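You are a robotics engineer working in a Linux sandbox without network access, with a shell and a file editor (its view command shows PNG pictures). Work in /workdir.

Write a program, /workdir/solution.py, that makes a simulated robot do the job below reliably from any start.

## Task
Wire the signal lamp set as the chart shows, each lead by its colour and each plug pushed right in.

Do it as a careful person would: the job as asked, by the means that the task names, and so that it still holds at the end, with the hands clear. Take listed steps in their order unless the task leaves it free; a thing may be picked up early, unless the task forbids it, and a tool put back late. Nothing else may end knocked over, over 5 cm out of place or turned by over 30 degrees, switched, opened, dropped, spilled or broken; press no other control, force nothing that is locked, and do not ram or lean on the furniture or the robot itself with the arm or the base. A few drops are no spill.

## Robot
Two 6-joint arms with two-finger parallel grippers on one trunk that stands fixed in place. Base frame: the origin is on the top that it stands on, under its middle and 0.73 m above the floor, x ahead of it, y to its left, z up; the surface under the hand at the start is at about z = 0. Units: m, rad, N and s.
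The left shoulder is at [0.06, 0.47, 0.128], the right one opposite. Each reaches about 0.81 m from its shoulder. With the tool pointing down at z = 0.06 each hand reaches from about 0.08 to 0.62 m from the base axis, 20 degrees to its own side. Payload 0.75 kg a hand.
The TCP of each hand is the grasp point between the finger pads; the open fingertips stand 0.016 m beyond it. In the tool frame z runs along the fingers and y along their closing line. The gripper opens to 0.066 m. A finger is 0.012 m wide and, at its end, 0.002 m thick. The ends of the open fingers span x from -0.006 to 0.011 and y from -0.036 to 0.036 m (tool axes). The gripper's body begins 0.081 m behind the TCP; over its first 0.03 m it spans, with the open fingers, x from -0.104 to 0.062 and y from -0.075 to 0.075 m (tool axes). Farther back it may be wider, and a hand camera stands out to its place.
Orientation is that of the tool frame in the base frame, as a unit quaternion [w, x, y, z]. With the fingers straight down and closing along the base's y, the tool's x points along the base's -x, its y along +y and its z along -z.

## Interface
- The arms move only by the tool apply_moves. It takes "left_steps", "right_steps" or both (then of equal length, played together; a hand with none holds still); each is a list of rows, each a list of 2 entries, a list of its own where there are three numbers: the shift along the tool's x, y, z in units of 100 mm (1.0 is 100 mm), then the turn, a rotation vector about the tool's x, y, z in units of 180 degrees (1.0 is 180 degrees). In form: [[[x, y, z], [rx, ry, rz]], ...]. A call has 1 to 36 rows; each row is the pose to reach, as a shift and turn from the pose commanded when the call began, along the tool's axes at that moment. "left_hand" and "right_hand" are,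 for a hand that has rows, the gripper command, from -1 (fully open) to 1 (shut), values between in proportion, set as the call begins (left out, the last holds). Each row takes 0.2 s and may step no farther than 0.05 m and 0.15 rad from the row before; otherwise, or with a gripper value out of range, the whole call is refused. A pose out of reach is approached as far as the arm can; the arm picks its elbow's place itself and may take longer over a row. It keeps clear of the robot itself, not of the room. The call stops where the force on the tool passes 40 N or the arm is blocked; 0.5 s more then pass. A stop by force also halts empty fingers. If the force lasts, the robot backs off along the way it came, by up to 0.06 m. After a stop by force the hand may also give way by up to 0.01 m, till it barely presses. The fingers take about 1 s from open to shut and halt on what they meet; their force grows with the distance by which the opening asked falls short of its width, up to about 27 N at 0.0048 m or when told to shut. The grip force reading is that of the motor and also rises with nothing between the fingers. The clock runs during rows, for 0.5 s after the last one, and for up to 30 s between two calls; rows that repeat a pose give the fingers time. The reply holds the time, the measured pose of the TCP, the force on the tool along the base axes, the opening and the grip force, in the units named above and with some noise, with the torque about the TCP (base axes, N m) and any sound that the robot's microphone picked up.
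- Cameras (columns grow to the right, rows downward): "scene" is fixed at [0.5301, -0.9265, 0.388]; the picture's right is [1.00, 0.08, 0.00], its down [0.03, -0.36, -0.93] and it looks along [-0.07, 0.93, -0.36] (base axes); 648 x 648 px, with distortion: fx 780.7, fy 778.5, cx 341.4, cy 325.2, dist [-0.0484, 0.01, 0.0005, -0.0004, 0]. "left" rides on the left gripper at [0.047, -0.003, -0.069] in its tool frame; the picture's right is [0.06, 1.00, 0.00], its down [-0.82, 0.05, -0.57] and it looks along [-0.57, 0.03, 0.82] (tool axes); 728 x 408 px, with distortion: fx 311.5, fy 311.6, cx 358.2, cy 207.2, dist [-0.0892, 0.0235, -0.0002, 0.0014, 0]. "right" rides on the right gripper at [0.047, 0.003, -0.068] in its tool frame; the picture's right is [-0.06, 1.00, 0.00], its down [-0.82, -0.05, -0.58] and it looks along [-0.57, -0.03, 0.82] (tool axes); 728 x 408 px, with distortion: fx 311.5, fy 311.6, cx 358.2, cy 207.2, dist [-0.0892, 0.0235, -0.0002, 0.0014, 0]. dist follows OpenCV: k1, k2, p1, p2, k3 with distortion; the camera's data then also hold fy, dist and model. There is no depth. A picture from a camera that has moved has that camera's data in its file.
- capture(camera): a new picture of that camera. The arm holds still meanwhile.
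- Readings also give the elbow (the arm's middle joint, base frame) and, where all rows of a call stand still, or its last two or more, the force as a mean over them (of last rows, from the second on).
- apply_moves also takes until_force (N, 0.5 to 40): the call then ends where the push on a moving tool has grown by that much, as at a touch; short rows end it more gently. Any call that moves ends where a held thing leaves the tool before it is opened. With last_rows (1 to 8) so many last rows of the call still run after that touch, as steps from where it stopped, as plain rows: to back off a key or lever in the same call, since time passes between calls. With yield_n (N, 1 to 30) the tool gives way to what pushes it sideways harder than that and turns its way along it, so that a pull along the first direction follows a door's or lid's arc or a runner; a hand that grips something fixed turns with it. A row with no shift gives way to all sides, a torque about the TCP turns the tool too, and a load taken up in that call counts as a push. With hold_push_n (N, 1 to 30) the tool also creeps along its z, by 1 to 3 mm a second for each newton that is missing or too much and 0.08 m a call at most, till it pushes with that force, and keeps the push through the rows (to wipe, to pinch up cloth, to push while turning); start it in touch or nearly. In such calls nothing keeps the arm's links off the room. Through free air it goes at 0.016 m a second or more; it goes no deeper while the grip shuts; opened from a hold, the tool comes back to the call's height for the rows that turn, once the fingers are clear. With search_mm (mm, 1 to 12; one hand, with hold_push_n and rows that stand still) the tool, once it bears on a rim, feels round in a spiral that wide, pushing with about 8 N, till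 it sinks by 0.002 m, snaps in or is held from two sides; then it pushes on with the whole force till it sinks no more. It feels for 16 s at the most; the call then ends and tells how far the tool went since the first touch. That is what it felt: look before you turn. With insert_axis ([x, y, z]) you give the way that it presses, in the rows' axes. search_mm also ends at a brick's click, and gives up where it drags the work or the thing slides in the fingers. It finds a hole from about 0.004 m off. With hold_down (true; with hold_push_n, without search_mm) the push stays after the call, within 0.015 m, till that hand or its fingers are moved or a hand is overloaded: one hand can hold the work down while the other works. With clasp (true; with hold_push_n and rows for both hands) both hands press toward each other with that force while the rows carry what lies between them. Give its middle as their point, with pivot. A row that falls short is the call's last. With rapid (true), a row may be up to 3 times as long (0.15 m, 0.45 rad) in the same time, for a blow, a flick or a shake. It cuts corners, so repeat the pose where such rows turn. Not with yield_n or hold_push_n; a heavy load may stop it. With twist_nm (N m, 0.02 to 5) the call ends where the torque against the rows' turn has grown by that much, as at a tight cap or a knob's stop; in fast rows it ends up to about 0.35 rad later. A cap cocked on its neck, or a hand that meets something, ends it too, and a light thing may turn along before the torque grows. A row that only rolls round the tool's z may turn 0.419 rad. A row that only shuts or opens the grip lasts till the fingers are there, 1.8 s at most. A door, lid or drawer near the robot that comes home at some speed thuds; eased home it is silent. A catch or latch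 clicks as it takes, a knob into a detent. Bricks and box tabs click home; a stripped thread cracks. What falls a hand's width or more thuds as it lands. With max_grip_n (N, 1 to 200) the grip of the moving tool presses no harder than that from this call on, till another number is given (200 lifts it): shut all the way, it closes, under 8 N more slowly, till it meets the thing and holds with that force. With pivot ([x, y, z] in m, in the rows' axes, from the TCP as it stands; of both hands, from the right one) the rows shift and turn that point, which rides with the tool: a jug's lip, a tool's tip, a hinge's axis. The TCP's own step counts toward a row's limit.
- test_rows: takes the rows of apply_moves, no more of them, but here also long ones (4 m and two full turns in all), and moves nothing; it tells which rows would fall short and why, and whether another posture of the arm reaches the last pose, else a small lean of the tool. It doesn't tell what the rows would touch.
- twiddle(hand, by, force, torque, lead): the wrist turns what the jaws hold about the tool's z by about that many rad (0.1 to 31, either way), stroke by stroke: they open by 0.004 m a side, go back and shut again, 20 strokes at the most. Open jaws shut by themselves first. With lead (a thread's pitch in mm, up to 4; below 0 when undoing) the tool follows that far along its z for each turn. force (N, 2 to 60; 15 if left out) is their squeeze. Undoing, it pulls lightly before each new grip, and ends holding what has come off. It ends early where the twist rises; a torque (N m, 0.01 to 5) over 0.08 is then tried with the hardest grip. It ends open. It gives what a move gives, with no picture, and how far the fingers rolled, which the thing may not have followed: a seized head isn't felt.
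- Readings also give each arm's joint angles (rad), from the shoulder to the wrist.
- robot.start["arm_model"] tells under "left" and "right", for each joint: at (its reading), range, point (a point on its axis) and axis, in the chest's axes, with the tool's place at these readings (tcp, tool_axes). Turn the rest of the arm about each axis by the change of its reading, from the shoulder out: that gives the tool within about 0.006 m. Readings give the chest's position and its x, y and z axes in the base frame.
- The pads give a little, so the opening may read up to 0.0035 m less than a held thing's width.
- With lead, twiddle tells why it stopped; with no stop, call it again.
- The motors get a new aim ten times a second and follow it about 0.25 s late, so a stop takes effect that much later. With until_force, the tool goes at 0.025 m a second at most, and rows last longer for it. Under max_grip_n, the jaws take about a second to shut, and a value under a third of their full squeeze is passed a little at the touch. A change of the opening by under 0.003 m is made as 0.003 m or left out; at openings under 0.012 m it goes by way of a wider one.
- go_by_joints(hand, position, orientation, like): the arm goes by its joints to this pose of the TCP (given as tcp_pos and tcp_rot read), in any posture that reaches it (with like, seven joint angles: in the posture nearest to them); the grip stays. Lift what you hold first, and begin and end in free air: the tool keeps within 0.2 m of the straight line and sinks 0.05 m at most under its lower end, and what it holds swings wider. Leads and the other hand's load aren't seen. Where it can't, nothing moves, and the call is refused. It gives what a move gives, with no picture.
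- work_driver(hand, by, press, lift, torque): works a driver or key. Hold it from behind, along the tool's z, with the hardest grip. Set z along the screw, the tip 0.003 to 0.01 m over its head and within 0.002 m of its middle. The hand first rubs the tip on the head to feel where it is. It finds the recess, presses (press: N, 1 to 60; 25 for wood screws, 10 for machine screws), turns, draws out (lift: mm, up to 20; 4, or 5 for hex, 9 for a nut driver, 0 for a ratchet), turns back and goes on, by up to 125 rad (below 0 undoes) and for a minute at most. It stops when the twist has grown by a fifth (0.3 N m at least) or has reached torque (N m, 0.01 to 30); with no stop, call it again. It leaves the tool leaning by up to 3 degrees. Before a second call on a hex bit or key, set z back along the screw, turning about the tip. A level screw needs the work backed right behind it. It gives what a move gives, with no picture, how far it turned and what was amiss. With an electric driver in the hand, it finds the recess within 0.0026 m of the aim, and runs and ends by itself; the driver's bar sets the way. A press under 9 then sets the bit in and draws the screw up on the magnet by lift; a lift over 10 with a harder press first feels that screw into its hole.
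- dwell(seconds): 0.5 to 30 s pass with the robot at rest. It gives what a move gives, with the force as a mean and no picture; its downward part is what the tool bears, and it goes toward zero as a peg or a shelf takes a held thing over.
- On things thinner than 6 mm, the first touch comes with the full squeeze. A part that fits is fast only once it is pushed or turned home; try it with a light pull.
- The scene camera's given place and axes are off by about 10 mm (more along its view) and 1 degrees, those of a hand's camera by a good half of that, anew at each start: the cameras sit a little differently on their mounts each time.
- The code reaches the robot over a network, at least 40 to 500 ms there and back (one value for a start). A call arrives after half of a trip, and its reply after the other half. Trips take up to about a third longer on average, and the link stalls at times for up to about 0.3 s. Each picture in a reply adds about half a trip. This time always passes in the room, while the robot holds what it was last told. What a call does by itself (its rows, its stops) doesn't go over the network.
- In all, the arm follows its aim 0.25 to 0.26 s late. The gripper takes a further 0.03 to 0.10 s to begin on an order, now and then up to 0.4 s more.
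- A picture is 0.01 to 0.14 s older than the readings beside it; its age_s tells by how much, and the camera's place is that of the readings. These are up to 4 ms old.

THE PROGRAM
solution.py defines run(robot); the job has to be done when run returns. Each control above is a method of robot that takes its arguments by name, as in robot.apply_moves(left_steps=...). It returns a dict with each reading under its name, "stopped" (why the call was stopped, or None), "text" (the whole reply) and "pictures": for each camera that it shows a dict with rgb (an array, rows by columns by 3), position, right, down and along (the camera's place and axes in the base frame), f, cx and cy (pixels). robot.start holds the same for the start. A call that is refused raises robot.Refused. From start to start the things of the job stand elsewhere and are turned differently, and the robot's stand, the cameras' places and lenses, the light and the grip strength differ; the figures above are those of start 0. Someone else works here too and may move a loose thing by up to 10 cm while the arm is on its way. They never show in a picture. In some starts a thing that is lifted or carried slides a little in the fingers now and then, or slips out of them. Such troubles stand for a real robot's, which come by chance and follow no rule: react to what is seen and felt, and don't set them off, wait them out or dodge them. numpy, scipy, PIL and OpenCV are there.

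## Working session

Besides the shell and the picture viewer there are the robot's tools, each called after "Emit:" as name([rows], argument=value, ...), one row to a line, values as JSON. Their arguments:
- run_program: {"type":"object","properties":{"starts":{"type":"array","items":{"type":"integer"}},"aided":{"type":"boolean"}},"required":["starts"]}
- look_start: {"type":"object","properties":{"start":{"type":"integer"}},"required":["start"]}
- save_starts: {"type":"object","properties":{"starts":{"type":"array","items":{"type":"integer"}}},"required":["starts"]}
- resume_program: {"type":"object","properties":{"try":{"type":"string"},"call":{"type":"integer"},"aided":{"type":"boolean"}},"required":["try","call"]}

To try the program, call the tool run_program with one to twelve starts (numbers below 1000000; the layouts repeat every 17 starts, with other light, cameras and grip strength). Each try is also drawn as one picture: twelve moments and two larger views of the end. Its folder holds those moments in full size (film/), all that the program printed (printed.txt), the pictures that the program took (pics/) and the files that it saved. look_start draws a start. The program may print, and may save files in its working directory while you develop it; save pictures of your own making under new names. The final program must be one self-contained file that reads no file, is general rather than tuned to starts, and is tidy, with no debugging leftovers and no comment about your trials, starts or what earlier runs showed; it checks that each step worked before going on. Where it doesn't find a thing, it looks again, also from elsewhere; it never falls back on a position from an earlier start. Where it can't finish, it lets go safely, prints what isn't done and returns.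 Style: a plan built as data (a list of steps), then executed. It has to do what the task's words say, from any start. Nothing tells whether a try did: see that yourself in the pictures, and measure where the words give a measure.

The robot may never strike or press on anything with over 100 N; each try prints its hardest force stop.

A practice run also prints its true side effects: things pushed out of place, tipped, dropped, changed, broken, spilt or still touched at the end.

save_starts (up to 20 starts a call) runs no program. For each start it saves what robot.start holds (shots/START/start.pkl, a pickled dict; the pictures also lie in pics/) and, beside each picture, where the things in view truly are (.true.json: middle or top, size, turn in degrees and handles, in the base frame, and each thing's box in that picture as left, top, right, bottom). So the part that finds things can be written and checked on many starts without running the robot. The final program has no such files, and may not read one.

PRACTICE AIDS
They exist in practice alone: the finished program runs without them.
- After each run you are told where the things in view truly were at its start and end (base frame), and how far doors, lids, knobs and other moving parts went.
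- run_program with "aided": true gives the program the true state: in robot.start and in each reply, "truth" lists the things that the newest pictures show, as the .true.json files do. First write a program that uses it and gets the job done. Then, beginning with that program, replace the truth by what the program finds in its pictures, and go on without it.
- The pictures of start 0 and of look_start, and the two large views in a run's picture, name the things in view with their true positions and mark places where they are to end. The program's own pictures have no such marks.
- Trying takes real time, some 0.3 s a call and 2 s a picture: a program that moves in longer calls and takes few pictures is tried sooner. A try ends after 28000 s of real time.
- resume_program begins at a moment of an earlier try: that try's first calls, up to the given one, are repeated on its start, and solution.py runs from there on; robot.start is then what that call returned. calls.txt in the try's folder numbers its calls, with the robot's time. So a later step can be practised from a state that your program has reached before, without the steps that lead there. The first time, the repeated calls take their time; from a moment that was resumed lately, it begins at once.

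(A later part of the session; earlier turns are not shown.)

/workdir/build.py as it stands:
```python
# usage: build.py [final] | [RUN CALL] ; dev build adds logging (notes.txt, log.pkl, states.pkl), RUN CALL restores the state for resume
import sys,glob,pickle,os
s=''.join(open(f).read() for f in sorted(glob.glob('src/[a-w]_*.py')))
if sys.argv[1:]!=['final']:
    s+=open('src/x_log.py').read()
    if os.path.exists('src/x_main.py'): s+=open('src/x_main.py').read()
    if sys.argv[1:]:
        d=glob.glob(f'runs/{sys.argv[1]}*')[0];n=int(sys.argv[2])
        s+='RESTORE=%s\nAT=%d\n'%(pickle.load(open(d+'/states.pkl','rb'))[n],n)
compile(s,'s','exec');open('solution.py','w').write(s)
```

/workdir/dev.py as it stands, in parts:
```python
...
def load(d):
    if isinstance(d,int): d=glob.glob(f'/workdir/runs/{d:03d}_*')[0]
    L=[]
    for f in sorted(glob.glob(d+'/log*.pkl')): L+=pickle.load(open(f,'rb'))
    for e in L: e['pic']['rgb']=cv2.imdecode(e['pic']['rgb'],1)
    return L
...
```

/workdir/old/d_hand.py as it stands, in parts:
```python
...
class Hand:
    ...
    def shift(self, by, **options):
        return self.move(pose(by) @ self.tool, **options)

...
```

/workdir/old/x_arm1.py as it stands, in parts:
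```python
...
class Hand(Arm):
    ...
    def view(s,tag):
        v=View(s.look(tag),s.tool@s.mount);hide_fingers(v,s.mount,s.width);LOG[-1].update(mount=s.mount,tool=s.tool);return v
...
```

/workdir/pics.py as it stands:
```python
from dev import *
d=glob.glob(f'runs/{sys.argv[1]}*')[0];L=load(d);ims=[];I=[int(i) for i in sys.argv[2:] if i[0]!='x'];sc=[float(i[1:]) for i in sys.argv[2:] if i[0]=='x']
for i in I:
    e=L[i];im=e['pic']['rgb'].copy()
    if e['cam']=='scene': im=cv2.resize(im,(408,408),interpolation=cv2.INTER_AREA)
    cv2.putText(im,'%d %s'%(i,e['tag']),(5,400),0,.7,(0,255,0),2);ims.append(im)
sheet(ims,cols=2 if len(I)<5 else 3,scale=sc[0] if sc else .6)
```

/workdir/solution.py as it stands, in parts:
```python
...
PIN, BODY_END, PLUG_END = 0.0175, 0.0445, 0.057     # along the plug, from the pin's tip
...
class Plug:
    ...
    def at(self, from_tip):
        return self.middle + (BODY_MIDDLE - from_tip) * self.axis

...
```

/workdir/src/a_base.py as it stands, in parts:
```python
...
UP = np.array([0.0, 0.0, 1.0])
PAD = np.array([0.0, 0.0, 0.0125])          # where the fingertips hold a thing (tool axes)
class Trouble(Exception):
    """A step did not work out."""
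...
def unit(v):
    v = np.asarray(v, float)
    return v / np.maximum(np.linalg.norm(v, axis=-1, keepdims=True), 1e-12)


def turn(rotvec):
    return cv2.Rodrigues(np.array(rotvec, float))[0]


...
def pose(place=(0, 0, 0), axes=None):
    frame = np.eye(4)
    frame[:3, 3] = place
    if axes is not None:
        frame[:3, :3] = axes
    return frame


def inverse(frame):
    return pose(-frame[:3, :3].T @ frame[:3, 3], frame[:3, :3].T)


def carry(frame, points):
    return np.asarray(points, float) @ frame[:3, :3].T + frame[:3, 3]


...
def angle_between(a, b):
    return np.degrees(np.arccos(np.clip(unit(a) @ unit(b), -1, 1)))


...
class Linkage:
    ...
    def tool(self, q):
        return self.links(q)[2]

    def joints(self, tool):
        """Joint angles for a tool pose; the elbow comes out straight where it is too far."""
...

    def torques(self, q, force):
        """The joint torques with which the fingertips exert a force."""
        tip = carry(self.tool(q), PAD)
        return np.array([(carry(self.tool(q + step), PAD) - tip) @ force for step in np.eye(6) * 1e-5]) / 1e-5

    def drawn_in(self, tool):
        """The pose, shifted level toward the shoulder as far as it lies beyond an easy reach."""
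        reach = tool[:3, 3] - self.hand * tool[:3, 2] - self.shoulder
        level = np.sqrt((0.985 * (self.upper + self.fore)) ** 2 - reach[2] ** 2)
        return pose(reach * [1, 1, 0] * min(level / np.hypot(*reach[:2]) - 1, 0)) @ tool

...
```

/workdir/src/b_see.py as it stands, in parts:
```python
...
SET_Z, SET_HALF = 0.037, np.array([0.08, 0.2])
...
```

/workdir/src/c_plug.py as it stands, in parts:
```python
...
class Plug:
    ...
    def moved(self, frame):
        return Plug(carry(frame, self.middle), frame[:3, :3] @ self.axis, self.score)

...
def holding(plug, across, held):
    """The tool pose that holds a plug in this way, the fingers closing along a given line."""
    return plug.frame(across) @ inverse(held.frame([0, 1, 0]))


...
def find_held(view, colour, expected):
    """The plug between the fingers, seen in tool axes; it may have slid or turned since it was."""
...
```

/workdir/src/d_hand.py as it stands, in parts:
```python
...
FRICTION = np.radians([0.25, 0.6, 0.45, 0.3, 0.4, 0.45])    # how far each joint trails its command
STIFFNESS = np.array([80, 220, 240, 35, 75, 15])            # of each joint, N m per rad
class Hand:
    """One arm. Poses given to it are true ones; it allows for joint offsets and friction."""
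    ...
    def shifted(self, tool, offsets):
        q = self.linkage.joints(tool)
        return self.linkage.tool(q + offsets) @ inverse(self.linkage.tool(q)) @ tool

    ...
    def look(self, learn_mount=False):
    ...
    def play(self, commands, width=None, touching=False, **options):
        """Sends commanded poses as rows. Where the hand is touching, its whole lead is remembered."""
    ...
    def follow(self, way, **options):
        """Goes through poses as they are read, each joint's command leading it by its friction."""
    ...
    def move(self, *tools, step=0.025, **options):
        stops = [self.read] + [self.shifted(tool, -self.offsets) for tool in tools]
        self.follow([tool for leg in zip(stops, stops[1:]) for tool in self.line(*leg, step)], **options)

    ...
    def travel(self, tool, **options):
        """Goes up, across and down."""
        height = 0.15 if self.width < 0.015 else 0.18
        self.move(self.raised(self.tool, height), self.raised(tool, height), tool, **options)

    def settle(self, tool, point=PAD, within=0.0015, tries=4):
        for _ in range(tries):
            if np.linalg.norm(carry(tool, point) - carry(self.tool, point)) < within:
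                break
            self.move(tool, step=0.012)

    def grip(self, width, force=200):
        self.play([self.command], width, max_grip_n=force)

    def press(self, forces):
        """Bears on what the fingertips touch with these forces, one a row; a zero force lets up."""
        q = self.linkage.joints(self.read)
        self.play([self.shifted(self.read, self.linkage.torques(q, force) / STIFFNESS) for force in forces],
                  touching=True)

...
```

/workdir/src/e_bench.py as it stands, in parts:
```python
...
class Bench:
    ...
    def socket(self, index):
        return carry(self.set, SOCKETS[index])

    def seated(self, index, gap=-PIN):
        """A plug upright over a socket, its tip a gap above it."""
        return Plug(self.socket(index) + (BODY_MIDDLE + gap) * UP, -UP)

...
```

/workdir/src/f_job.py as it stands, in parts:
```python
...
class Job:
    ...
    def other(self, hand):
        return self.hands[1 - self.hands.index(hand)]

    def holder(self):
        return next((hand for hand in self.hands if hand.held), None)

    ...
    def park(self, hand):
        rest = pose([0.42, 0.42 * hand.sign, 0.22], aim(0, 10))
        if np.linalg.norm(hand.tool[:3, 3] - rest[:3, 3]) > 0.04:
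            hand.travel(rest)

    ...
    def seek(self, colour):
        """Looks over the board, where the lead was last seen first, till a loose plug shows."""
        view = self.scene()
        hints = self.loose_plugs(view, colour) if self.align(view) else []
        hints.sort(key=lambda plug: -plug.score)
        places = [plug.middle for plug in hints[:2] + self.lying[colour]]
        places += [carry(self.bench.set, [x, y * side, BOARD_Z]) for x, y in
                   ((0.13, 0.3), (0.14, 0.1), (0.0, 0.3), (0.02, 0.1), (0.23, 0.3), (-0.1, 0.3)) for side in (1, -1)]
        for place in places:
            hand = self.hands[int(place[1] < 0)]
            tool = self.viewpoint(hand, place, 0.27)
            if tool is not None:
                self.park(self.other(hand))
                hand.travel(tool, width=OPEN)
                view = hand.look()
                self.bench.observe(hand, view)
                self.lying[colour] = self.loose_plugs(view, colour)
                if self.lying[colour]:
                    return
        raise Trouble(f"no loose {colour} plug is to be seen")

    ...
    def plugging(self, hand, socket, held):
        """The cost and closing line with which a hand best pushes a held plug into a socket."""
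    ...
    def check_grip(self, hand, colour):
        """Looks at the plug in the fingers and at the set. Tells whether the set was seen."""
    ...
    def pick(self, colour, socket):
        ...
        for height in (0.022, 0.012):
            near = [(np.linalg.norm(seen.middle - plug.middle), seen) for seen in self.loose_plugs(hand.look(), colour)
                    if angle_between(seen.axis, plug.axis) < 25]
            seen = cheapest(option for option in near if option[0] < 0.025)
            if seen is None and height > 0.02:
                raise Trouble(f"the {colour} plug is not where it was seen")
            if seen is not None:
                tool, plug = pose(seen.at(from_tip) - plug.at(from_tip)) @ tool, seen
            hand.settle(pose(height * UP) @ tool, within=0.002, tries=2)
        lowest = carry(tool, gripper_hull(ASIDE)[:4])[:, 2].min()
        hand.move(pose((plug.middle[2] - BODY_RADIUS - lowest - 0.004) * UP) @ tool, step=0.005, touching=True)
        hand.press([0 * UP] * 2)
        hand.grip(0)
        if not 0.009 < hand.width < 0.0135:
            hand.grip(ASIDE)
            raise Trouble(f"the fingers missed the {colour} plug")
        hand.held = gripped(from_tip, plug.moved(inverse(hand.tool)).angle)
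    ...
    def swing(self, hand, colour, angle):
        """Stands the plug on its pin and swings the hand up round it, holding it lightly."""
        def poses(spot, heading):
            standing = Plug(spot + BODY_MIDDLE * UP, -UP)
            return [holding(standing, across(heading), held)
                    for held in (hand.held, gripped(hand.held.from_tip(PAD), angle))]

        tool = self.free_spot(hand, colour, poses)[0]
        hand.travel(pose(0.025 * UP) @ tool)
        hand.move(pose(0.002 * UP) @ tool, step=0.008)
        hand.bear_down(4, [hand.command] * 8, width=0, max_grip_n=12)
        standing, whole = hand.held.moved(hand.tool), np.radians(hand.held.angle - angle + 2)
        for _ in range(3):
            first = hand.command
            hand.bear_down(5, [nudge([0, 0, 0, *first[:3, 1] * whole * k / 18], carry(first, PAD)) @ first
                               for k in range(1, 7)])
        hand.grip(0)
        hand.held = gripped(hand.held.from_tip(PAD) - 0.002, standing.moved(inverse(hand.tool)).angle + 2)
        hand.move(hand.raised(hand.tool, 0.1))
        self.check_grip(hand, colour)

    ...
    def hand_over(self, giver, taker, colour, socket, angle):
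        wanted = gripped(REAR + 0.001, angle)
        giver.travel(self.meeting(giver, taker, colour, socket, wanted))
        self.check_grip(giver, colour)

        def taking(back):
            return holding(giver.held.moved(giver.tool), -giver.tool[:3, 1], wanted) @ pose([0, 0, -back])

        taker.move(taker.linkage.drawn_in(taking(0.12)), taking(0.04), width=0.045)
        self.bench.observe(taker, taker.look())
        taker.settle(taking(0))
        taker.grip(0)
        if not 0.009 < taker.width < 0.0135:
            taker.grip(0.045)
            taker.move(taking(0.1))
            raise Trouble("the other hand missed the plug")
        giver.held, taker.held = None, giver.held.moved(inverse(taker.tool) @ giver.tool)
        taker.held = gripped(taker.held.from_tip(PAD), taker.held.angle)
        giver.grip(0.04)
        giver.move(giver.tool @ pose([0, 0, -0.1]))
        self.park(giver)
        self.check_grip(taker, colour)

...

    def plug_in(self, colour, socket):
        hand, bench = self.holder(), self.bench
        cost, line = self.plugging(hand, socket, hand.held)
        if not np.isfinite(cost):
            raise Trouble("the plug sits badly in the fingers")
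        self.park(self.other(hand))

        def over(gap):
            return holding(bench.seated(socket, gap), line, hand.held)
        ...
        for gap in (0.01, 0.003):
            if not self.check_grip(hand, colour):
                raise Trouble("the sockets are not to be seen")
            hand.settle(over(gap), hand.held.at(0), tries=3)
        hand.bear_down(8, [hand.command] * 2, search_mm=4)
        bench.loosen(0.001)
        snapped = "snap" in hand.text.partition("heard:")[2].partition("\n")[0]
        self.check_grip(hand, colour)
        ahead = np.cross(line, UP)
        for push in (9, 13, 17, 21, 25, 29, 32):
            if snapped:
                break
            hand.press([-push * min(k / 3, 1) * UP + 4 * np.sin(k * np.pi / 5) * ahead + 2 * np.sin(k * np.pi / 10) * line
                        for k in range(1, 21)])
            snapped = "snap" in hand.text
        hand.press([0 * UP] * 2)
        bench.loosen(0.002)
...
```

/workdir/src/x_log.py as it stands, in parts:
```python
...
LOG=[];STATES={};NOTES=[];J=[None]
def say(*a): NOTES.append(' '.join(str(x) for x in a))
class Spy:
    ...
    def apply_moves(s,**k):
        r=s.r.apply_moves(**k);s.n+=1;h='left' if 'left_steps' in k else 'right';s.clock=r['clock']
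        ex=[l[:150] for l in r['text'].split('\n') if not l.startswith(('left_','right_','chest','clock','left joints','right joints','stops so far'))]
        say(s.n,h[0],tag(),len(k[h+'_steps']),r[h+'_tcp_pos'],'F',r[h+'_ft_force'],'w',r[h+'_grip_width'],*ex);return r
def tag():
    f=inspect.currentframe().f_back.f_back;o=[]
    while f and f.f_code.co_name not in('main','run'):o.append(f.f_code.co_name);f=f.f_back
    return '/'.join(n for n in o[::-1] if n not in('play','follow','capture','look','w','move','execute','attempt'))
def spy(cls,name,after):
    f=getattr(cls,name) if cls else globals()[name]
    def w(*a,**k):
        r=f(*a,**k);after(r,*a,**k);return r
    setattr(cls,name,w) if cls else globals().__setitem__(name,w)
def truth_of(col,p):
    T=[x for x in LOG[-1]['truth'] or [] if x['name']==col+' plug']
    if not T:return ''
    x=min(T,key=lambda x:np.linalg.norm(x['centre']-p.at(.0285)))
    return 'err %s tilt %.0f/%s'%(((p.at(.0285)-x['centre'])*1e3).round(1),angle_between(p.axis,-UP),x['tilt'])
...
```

```bash
cd /workdir && sed -i "s/        e=L\[i\];/        e=L[i]\n        if np.ndim(e['mount'])<2:e['mount']=load(8)[0]['mount']\n        /" t_held.py && python t_held.py 009:yellow:0,3,6,9 011:yellow:0,3,6 012:yellow:6 013:yellow:3,7 014:yellow:1
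```

```text
Traceback (most recent call last):
  File "/workdir/t_held.py", line 15, in <module>
    w=View(e['pic'],e['tool']@e['mount']);w.clear=v.clear.copy();hide_plug(w,p.moved(e['tool']));s=best_sighting([fit_face(w,SET_FACE,e['set'],.004)]) or find_face(w,SET_FACE,slid(e['set'],span(.024,.006),span(.024,.006),span(.07,.035)))
                    ~~~~~~~~~^~~~~~~~~~~
ValueError: matmul: Input operand 1 does not have enough dimensions (has 0, gufunc core with signature (n?,k),(k,m?)->(n?,m?) requires 1)
```

```bash
cd /workdir && sed -n 5,14p t_held.py; python - <<'E'
from dev import *
e=load(9)[0];print({k:(np.shape(v) if k not in('pic','truth') else 0) for k,v in e.items()},type(e['tool']),type(e['given']))
E
```

```text
    r,c,I=spec.split(':');L=load(glob.glob(f'runs/{r}*')[0])
    for i in map(int,I.split(',')):
        e=L[i]
        if np.ndim(e['mount'])<2:e['mount']=load(8)[0]['mount']
        v=View(e['pic'],e['mount']);hide_fingers(v,e['mount'],e['width'])
        x=Plug(*e["held"]) if e.get("held") else gripped(.03,30);x=gripped(x.from_tip(PAD),x.angle)
        t=time.time();p=find_held(v,c,x);t=time.time()-t
        if e.get('tool') is None or np.ndim(e['tool'])<2:e['tool']=camera_pose(e['pic'])@inverse(e['given'])
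        o='';e.setdefault('set',frame_of(things(1)['signal lamp set']))
        if e.get('set') is not None:
{'cam': (), 'pic': 0, 'truth': 0, 'tag': (), 'read': (4, 4), 'tool': (4, 4), 'width': (), 'force': (3,), 'mount': (), 'given': ()} <class 'numpy.ndarray'> <class 'NoneType'>
```

```bash
cd /workdir && sed -i "s/load(8)\[0\]\['mount'\]/load(8)[7]['mount']/" t_held.py && python t_held.py 009:yellow:0,3,6,9 011:yellow:0,3,6 012:yellow:6 013:yellow:3,7 014:yellow:1
```

```text
009 0 30.0@30 -> 24.8@31.9 d-0.2 s0.95 roll-4 t0.2 tip [ 51.3 168.9  85.7] tilt 4.3/4 err [-0.5 -0.4  0.1]
009 3 30.0@30 -> 24.8@35.2 d-0.4 s0.85 roll0 t0.2 tip [ 46.6 174.7  49.2] tilt 7.2/3 err [ 0.7 -0.   0.5]
009 6 30.0@30 -> 24.0@23.1 d0.7 s0.84 roll5 t0.2 tip [ 56.3 167.7  37.8] tilt 6.3/3 err [-0.2  1.5  1.2]
009 9 30.0@30 -> 14.1@23.4 d5.6 s0.79 roll-1 t0.2 tip [ 54.5 168.4  30.8] tilt 8.9/2 err [ 2.2 -0.7 -0. ]
011 0 30.0@30 -> 24.1@32.8 d0.2 s0.82 roll1 t0.2 tip [ 51.3 170.4  30.2] tilt 1.8/6 err [ 0.2  0.3 -0.4]
011 3 30.0@30 -> 23.8@37.6 d0.5 s0.78 roll-1 t0.2 tip [ 48.2 172.5  30.6] tilt 10.1/6 err [ 0.6  0.2 -0.3]
011 6 30.0@30 -> 23.2@25.6 d0.5 s0.72 roll1 t0.2 tip [ 51.3 170.8  22.2] tilt 4.8/2 err [0.7 0.5 0.6]
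012 6 30.0@30 -> 23.4@21.2 d0.8 s0.57 roll1 t0.2 tip [ 55.6 168.1  23.4] tilt 18.0/2 err [-1.3  1.6  0.5]
013 3 30.0@30 -> 31.6@31.0 d0.3 s0.71 roll-0 t0.2 tip [ 49.8 171.3  21.8] tilt 0.6/0 err [0.1 0.2 0.3]
013 7 30.0@30 -> 32.3@33.3 d-1.6 s0.74 roll-3 t0.2 tip [ 48.6 172.3  21.2] tilt 4.9/1 err [-0.7 -0.2 -0.4]
014 1 30.0@30 -> 24.2@22.0 d-3.2 s0.71 roll-3 t0.2 tip [ 55.  167.8  25.1] tilt 8.3/2 err [ 1.7 -1.7  0.3]
```

```bash
cd /workdir
python - <<'E'
s=open('src/a_base.py').read()
a=s.index('    def torques');b=s.index('    def drawn_in')
s=s[:a]+'''    def levers(self, q, point=PAD):
        """How a point of the tool moves with each joint, a row for each."""
        place = carry(self.tool(q), point)
        return np.array([carry(self.tool(q + step), point) - place for step in np.eye(6) * 1e-5]) / 1e-5

'''+s[b:]
open('src/a_base.py','w').write(s)
s=open('src/d_hand.py').read()
a=s.index('    def settle');b=s.index('    def grip')
s=s[:a]+'''    def shift(self, point, place, step=0.003, **options):
        """Brings a point of the tool to a place close by, the wrist's joints staying as they are."""
        way = place - carry(self.tool, point)
        change = np.linalg.solve(self.linkage.levers(self.linkage.joints(self.read), point)[:3].T, way)
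        count = int(np.linalg.norm(way) / step) + 1
        self.follow([self.shifted(self.read, np.r_[change, 0, 0, 0] * min(k / count, 1))
                     for k in range(1, count + 2)], **options)

    def settle(self, point, place, within, tries=3):
        for _ in range(tries):
            if np.linalg.norm(place - carry(self.tool, point)) > within:
                self.shift(point, place)

'''+s[b:]
s=s.replace('''        q = self.linkage.joints(self.read)
        self.play([self.shifted(self.read, self.linkage.torques(q, force) / STIFFNESS) for force in forces],
                  touching=True)''','''        levers = self.linkage.levers(self.linkage.joints(self.read))
        self.play([self.shifted(self.read, levers @ force / STIFFNESS) for force in forces], touching=True)''')
open('src/d_hand.py','w').write(s)
s=open('src/f_job.py').read()
s=s.replace("hand.settle(pose(height * UP) @ tool, within=0.002, tries=2)","hand.move(pose(height * UP) @ tool, step=0.012)")
s=s.replace("        taker.settle(taking(0))\n","        taker.move(taking(0.008), step=0.012)\n        taker.settle(PAD, carry(taking(0), PAD), 0.001)\n")
s=s.replace("np.radians(hand.held.angle - angle + 2)","np.radians(hand.held.angle - angle - 3)").replace("standing.moved(inverse(hand.tool)).angle + 2)","standing.moved(inverse(hand.tool)).angle)")
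s=s.replace('''        view = hand.look()
        view.frame = hand.mount
        plug = find_held(view, colour, hand.held)
        if plug.score > 0.35:''','''        view = hand.look()
        view.frame = hand.mount
        plug = find_held(view, colour, hand.held)
        if plug.score > 0.5:''')
a=s.index('    def plug_in');b=s.index('        ahead = np.cross(line, UP)')
s=s[:a]+'''    def enter(self, hand, colour, socket, line):
        """Lowers the pin into the socket's mouth, and tells whether it went in.

        The hand comes in on a slant, so that no joint has to turn back against its friction.
        """
        bench = self.bench
        inward = unit((hand.linkage.shoulder - bench.socket(socket)) * [1, 1, 0])
        slant = UP + 0.3 * inward + 0.3 * hand.sign * np.cross(inward, UP)
        for away in (0.024, 0.009):
            hand.move(pose(away * slant) @ holding(bench.seated(socket, 0.002), line, hand.held), step=0.008)
            if not self.check_grip(hand, colour):
                raise Trouble("the sockets are not to be seen")
        tip = hand.held.at(0)
        hand.settle(tip, bench.socket(socket) + 0.002 * UP, 0.001)
        hand.shift(tip, carry(hand.tool, tip) * [1, 1, 0] + (SET_Z - 0.005) * UP, step=0.0015, touching=True)
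        self.check_grip(hand, colour)
        return carry(hand.tool, hand.held.at(PIN))[2] < SET_Z + PIN - 0.003

    def plug_in(self, colour, socket):
        hand, bench = self.holder(), self.bench
        cost, line = self.plugging(hand, socket, hand.held)
        if not np.isfinite(cost):
            raise Trouble("the plug sits badly in the fingers")
        self.park(self.other(hand))
        hand.travel(holding(bench.seated(socket, 0.04), line, hand.held))
        if not any(self.enter(hand, colour, socket, line) for _ in range(3)):
            raise Trouble("the pin did not find the socket")
        snapped = False
'''+s[b:]
open('src/f_job.py','w').write(s)
s=open('src/x_log.py').read()
s=s.replace("'w',r[h+'_grip_width'],*ex)","'w',r[h+'_grip_width'],round(r[h+'_gripper_force']),*ex)")
a=s.index('def truth_of');b=s.index('def hs')
s=s[:a]+'''TS=[None]
def truth_of(col,p):
    for e in LOG:
        for x in e['truth'] or []:
            if x['name']=='signal lamp set':TS[0]=pose([*x['centre'][:2],0],turn([0,0,np.radians(x['yaw']-90)]))
    T=[x for x in LOG[-1]['truth'] or [] if x['name']==col+' plug']
    if not T or TS[0] is None:return 'tilt %.0f'%angle_between(p.axis,-UP)
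    p=p.moved(TS[0]@inverse(J[0].bench.set))
    x=min(T,key=lambda x:np.linalg.norm(x['centre']-p.at(.0285)))
    return 'err %s tilt %.0f/%s z%s'%(((p.at(.0285)-x['centre'])*1e3).round(1),angle_between(p.axis,-UP),x['tilt'],x['centre'][2])
spy(Hand,'shift',lambda r,h,pt,pl,**k:say('   off',((carry(h.tool,pt)-pl)*1e3).round(1)))
'''+s[b:]
open('src/x_log.py','w').write(s)
E
python build.py 015 45
```

```text
(no output)
```

Emit:
resume_program(try="015_start1", call=45, aided=true)

```text
start 1: the program ran to its end; ended at 152 s after 28 calls; force stops 0; side effects: sg red lead b is still touched; picture: runs/016_start1/film.png
truly, at the start (base frame, m): red lead middle [0.382, -0.283, 0.012]; red plug middle [0.493, -0.322, 0.015], turned 84.0 degrees; red plug middle [0.499, -0.267, 0.015], turned 84.0 degrees; yellow lead middle [0.468, 0.352, 0.012]; yellow plug middle [0.579, 0.312, 0.015], turned 84.0 degrees; yellow plug middle [0.585, 0.368, 0.015], turned 84.0 degrees; blue lead middle [0.395, -0.395, 0.012]; blue plug middle [0.507, -0.434, 0.015], turned 84.0 degrees; blue plug middle [0.512, -0.379, 0.015], turned 84.0 degrees; black lead middle [0.432, 0.245, 0.012]; black plug middle [0.543, 0.205, 0.015], turned 84.0 degrees; black plug middle [0.549, 0.261, 0.015], turned 84.0 degrees; signal lamp set middle [0.401, -0.018, 0.049], turned 84.0 degrees; wiring chart middle [0.158, -0.084, 0.133], turned 86.0 degrees; signal project board middle [0.485, -0.027, 0.005], turned 84.0 degrees
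truly, at the end (base frame, m): red lead middle [0.446, -0.116, 0.054]; red plug middle [0.493, -0.296, 0.016], turned -77.0 degrees; red plug middle [0.449, -0.045, 0.066], turned -38.0 degrees; yellow lead middle [0.468, 0.352, 0.012]; yellow plug middle [0.579, 0.312, 0.015], turned 84.0 degrees; yellow plug middle [0.585, 0.368, 0.015], turned 84.0 degrees; blue lead middle [0.395, -0.395, 0.012]; blue plug middle [0.507, -0.434, 0.015], turned 84.0 degrees; blue plug middle [0.512, -0.379, 0.015], turned 84.0 degrees; black lead middle [0.432, 0.245, 0.012]; black plug middle [0.543, 0.205, 0.015], turned 84.0 degrees; black plug middle [0.549, 0.261, 0.015], turned 84.0 degrees; signal lamp set middle [0.401, -0.018, 0.049], turned 84.0 degrees; signal project board middle [0.485, -0.027, 0.005], turned 84.0 degrees; wiring chart middle [0.158, -0.084, 0.133], turned 86.0 degrees
73 plug_in red 3 the pin did not find the socket
Traceback (most recent call last):
  File "solution.py", line 1378, in run
    try: main(Spy(robot,AT))
         ~~~~^^^^^^^^^^^^^^^
  File "solution.py", line 1388, in main
    for f in(job.pick,job.make_upright,job.plug_in):f(job.wiring[s],s)
                                                    ~^^^^^^^^^^^^^^^^^
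  File "solution.py", line 1365, in w
    try: return f(j,*a)
                ~^^^^^^
  File "solution.py", line 1280, in plug_in
    raise Trouble("the pin did not find the socket")
<run_path>.Trouble: the pin did not find the socket

filled {} pics 11
```

```bash
cd /workdir; cut -c1-170 runs/016_start1/notes.txt; python pics.py 016 3 4 6 7 9 10 x.7
```

```text
46 PIC 0 left init/__init__/__init__
47 PIC 1 right init/__init__/__init__
== 47 pick red 3
== 47 make_upright red 3
== 47 plug_in red 3
48 r plug_in/travel 14 [0.4485, -0.0529, 0.1253] F [0.4, 0.7, 2.6] w 0.0109 31
49 r plug_in/<genexpr>/enter 3 [0.4486, -0.0615, 0.109] F [4.7, 4.3, 0.6] w 0.0109 31
50 PIC 2 right plug_in/<genexpr>/enter/check_grip
   held 34.9@28 d0.7 s0.38 -> 37.5@22 d-1.9 s1.00
   face 60/8 [0.8 0.2 3.8] set [ 0.4008 -0.0209] -6.3 [ 0.4 -0.2 -0.2 -2.7  1.5  0.8]
   grip True err [-0.8 -1.   1. ] tilt 6/5 z0.085 tip [ 57.1 -29.6  57.7]
51 r plug_in/<genexpr>/enter 2 [0.4449, -0.0585, 0.0983] F [-4.9, -5.8, -0.9] w 0.0109 31
52 PIC 3 right plug_in/<genexpr>/enter/check_grip
   held 37.5@22 d-1.9 s1.00 -> 37.7@22 d-2.1 s0.93
   face 36/9 [-0.5  0.2 -0.5] set [ 0.4005 -0.0211] -6.3 [ 0.3 -0.1 -0.2 -2.7  1.5  0.8]
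   grip True err [-0.1  0.1  0.4] tilt 1/1 z0.075 tip [ 52.5 -33.   46.9]
53 r plug_in/<genexpr>/enter/settle/shift 5 [0.4436, -0.0506, 0.0897] F [-4.7, -5.4, -0.2] w 0.0109 31
   off [ 0.2 -0.7 -0.7]
54 r plug_in/<genexpr>/enter/settle/shift 2 [0.4435, -0.0494, 0.0912] F [-3.9, -4.5, -0.2] w 0.0109 31
   off [0.2 0.6 0.8]
55 r plug_in/<genexpr>/enter/settle/shift 2 [0.4432, -0.0498, 0.0892] F [1.2, 1.0, 1.7] w 0.0109 31
   off [-0.2  0.1 -1.2]
56 r plug_in/<genexpr>/enter/shift 5 [0.4434, -0.05, 0.0852] F [-3.6, -4.4, 1.9] w 0.0109 31
   off [-0.1 -0.6  1.8]
57 PIC 4 right plug_in/<genexpr>/enter/check_grip
   held 37.7@22 d-2.1 s0.93 -> 37.2@20 d-1.2 s0.93
   face 29/8 [-0.1 -0.5 -0.1] set [ 0.4004 -0.0212] -6.3 [ 0.4 -0.1 -0.2 -2.7  1.5  0.8]
   grip True err [-0.1 -0.9  1. ] tilt 1/2 z0.062 tip [ 50.3 -24.8  34.5]
58 r plug_in/<genexpr>/enter 4 [0.4425, -0.0608, 0.1098] F [-0.5, 0.1, -3.0] w 0.0109 31
59 PIC 5 right plug_in/<genexpr>/enter/check_grip
   held 37.2@20 d-1.2 s0.93 -> 37.7@20 d-2.1 s0.88
   face 39/8 [ 0.2  0.2 -0.4] set [ 0.4004 -0.0212] -6.3 [ 0.4 -0.1 -0.2 -2.7  1.6  0.8]
   grip True err [ 0.  -0.6  1.2] tilt 1/2 z0.086 tip [ 49.5 -35.9  58.7]
60 r plug_in/<genexpr>/enter 2 [0.4456, -0.0549, 0.1032] F [0.5, 0.4, 2.6] w 0.0109 31
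61 PIC 6 right plug_in/<genexpr>/enter/check_grip
   held 37.7@20 d-2.1 s0.88 -> 37.7@20 d-2.2 s0.93
   face 45/6 [ 0.2 -0.3  0.5] set [ 0.4003 -0.0213] -6.4 [ 0.4 -0.1 -0.2 -2.7  1.6  0.8]
   grip True err [ 0.3 -0.7  0.3] tilt 0/0 z0.08 tip [ 52.6 -28.2  51.8]
62 r plug_in/<genexpr>/enter/settle/shift 6 [0.4441, -0.0507, 0.0905] F [-4.4, -4.1, -0.4] w 0.0109 31
   off [0.4 0.2 0.1]
63 r plug_in/<genexpr>/enter/shift 6 [0.4447, -0.05, 0.0877] F [-5.0, -5.4, 4.2] w 0.0109 31
   off [0.4 0.3 4.3]
64 PIC 7 right plug_in/<genexpr>/enter/check_grip
   held 37.7@20 d-2.2 s0.93 -> 37.7@21 d-2.1 s0.89
   face 32/6 [-0.3  0.1 -0.1] set [ 0.4002 -0.0213] -6.4 [ 0.4 -0.1 -0.2 -2.7  1.6  0.8]
   grip True err [ 0.3 -0.4  0.8] tilt 1/2 z0.064 tip [ 50.8 -24.8  36.3]
65 r plug_in/<genexpr>/enter 4 [0.4418, -0.0605, 0.1112] F [5.1, 6.2, -0.4] w 0.0109 31
66 PIC 8 right plug_in/<genexpr>/enter/check_grip
   held 37.7@21 d-2.1 s0.89 -> 37.6@21 d-2.1 s0.87
   face 40/10 [ 0.2  0.2 -0.2] set [ 0.4002 -0.0213] -6.4 [ 0.4 -0.1 -0.2 -2.7  1.6  0.8]
   grip True err [-0.6  0.1  1.4] tilt 1/1 z0.087 tip [ 48.9 -35.1  59.9]
67 r plug_in/<genexpr>/enter 2 [0.4433, -0.0555, 0.1022] F [1.2, 0.7, 1.6] w 0.0109 31
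68 PIC 9 right plug_in/<genexpr>/enter/check_grip
   held 37.6@21 d-2.1 s0.87 -> 37.6@20 d-2.0 s1.00
   face 39/8 [-0.2 -0.1  0. ] set [ 0.4002 -0.0213] -6.4 [ 0.4 -0.1 -0.2 -2.7  1.6  0.8]
   grip True err [-0.7 -0.6  0.6] tilt 1/0 z0.079 tip [ 50.9 -29.3  51.1]
69 r plug_in/<genexpr>/enter/settle/shift 6 [0.4429, -0.0513, 0.0877] F [-5.4, -4.9, -0.4] w 0.0109 31
   off [-0.2 -0.7 -2.4]
70 r plug_in/<genexpr>/enter/settle/shift 2 [0.4415, -0.0498, 0.089] F [0.2, -0.4, -2.4] w 0.0109 30
   off [-1.6  0.7 -1. ]
71 r plug_in/<genexpr>/enter/settle/shift 2 [0.4423, -0.0491, 0.0896] F [-0.4, 0.8, -2.8] w 0.0109 31
   off [-0.7  1.7 -0.5]
72 r plug_in/<genexpr>/enter/shift 6 [0.4441, -0.0478, 0.0888] F [-6.3, -6.4, 1.1] w 0.0109 31
   off [1.9 1.3 5.8]
73 PIC 10 right plug_in/<genexpr>/enter/check_grip
   held 37.6@20 d-2.0 s1.00 -> 37.8@21 d-2.3 s0.95
   face 33/7 [-0.1 -0.2  0.1] set [ 0.4002 -0.0213] -6.4 [ 0.4 -0.1 -0.2 -2.7  1.6  0.8]
   grip True err [ 0.2  0.2 -0.1] tilt 1/1 z0.066 tip [ 50.6 -21.9  37.4]
!! the pin did not find the socket
```

View /workdir/v/a.png

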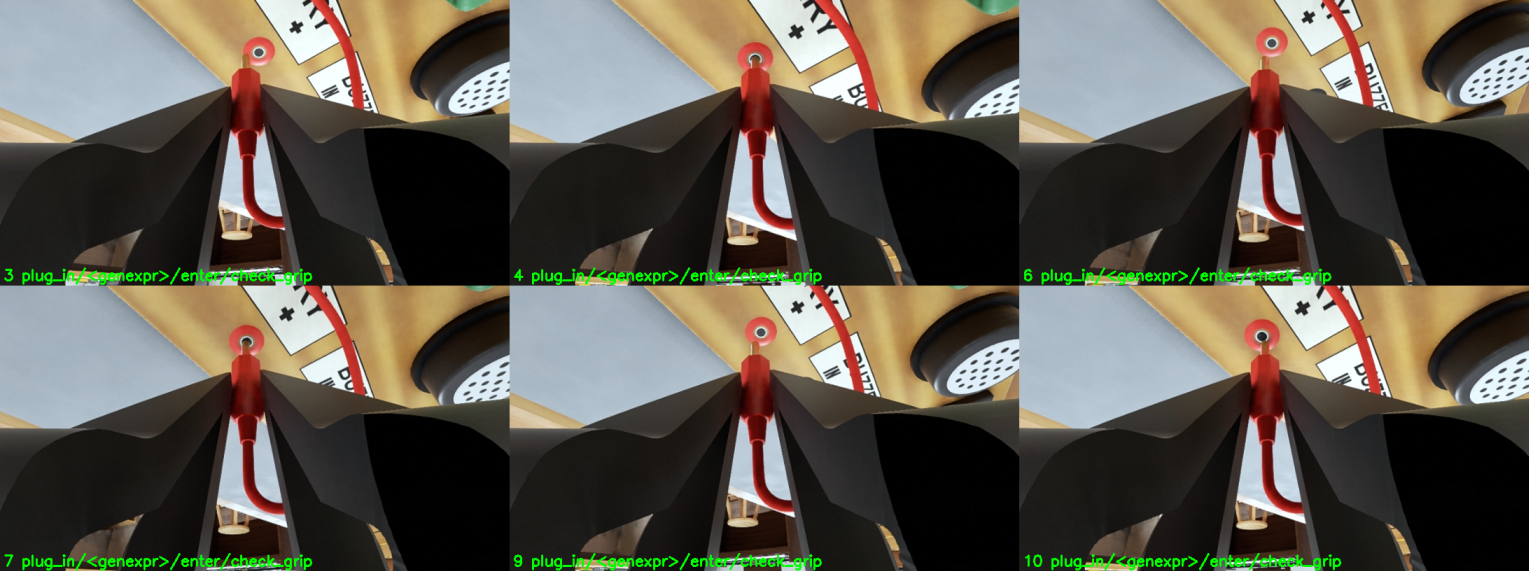

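```bash
cd /workdir && python - <<'E'
from dev import *
q=np.array([e['q'] for e in load(4)+load(5)]).ravel();q=np.unique(q)
for st in(2*np.pi/4096,.0015,.002):print(st,abs(np.mean(np.exp(2j*np.pi*q/st))),len(q))
E
python - <<'E'
s=open('src/d_hand.py').read()
a=s.index('    def shift(');b=s.index('    def settle')
s=s[:a]+'''    def trace(self, point, places, **options):
        """Takes a point of the tool through places close by, the wrist's joints staying as they are."""
        levers = self.linkage.levers(self.linkage.joints(self.read), point)[:3]
        changes = (places - carry(self.tool, point)) @ np.linalg.inv(levers)
        self.follow([self.shifted(self.read, np.r_[change, 0, 0, 0]) for change in changes], **options)

    def shift(self, point, place):
        """Eases a point of the tool to a place close by."""
        self.trace(point, place + np.linspace(0.85, 0, 7)[:, None] ** 2 * (carry(self.tool, point) - place))

'''+s[b:]
open('src/d_hand.py','w').write(s)
s=open('src/f_job.py').read()
a=s.index('        for away in (0.024, 0.009)');b=s.index('    def plug_in')
s=s[:a]+'''        for away in (0.024, 0.011):
            hand.move(pose(away * slant) @ holding(bench.seated(socket, 0.002), line, hand.held), step=0.005)
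            if not self.check_grip(hand, colour):
                raise Trouble("the sockets are not to be seen")
        tip, mouth = hand.held.at(0), bench.socket(socket)
        for away in (0.004, 0.0):
            hand.shift(tip, mouth + 0.002 * UP + away * slant)
        stir = [[0, 0, z] for z in np.linspace(0.001, -0.004, 6)]
        stir += [[0.0012 * np.sin(np.pi * t) * np.cos(16 * t), 0.0012 * np.sin(np.pi * t) * np.sin(16 * t),
                  -0.004 - 0.003 * t] for t in np.linspace(0, 1, 24)]
        hand.trace(tip, mouth + stir, touching=True)
        self.check_grip(hand, colour)
        return carry(hand.tool, hand.held.at(PIN))[2] < SET_Z + PIN - 0.002

'''+s[b:]
s=s.replace("line) for _ in range(3)):","line) for _ in range(5)):")
open('src/f_job.py','w').write(s)
s=open('src/x_log.py').read()
s=s.replace("spy(Hand,'shift',lambda r,h,pt,pl,**k:say('   off',((carry(h.tool,pt)-pl)*1e3).round(1)))","""_tr=Hand.trace
def trace(h,pt,pl,**k):
    q=h.linkage.joints(h.read);l=h.lead[:3]/FRICTION[:3];want=(pl[-1]-carry(h.tool,pt))@np.linalg.inv(h.linkage.levers(q,pt)[:3]);_tr(h,pt,pl,**k)
    say('   off',((carry(h.tool,pt)-pl[-1])*1e3).round(1),'lead',l.round(1),'want',np.degrees(want).round(2),'got',np.degrees(h.linkage.joints(h.read)-q).round(2))
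Hand.trace=trace""").replace("'execute','attempt'","'execute','attempt','<genexpr>','trace'")
open('src/x_log.py','w').write(s)
E
python build.py 015 45
```

```text
0.0015339807878856412 0.0696230388093492 108
0.0015 0.07349309197411107 108
0.002 0.018518518518518517 108
```

Emit:
resume_program(try="015_start1", call=45, aided=true)

```text
start 1: the program ran to its end; ended at 438 s after 126 calls; force stops 0; side effects: none; picture: runs/017_start1/film.png
truly, at the start (base frame, m): red lead middle [0.382, -0.283, 0.012]; red plug middle [0.493, -0.322, 0.015], turned 84.0 degrees; red plug middle [0.499, -0.267, 0.015], turned 84.0 degrees; yellow lead middle [0.468, 0.352, 0.012]; yellow plug middle [0.579, 0.312, 0.015], turned 84.0 degrees; yellow plug middle [0.585, 0.368, 0.015], turned 84.0 degrees; blue lead middle [0.395, -0.395, 0.012]; blue plug middle [0.507, -0.434, 0.015], turned 84.0 degrees; blue plug middle [0.512, -0.379, 0.015], turned 84.0 degrees; black lead middle [0.432, 0.245, 0.012]; black plug middle [0.543, 0.205, 0.015], turned 84.0 degrees; black plug middle [0.549, 0.261, 0.015], turned 84.0 degrees; signal lamp set middle [0.401, -0.018, 0.049], turned 84.0 degrees; wiring chart middle [0.158, -0.084, 0.133], turned 86.0 degrees; signal project board middle [0.485, -0.027, 0.005], turned 84.0 degrees
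truly, at the end (base frame, m): red lead middle [0.46, 0.013, 0.058]; red plug middle [0.463, 0.099, 0.049], turned -104.0 degrees; red plug middle [0.448, -0.048, 0.049], turned -36.0 degrees; yellow lead middle [0.468, 0.352, 0.012]; yellow plug middle [0.579, 0.312, 0.015], turned 84.0 degrees; yellow plug middle [0.585, 0.368, 0.015], turned 84.0 degrees; blue lead middle [0.395, -0.395, 0.012]; blue plug middle [0.507, -0.434, 0.015], turned 84.0 degrees; blue plug middle [0.512, -0.379, 0.015], turned 84.0 degrees; black lead middle [0.44, 0.001, 0.05]; black plug middle [0.443, -0.096, 0.049], turned 173.0 degrees; black plug middle [0.531, 0.153, 0.017], turned 162.0 degrees; signal project board middle [0.485, -0.027, 0.005], turned 84.0 degrees; signal lamp set middle [0.401, -0.018, 0.049], turned 84.0 degrees
171 pick black 1 the black plug is not where it was seen
Traceback (most recent call last):
  File "solution.py", line 1388, in run
    try: main(Spy(robot,AT))
         ~~~~^^^^^^^^^^^^^^^
  File "solution.py", line 1398, in main
    for f in(job.pick,job.make_upright,job.plug_in):f(job.wiring[s],s)
                                                    ~^^^^^^^^^^^^^^^^^
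  File "solution.py", line 1375, in w
    try: return f(j,*a)
                ~^^^^^^
  File "solution.py", line 1149, in pick
    raise Trouble(f"the {colour} plug is not where it was seen")
<run_path>.Trouble: the black plug is not where it was seen

filled {3: 'red', 6: 'red', 2: 'black'} pics 36
```

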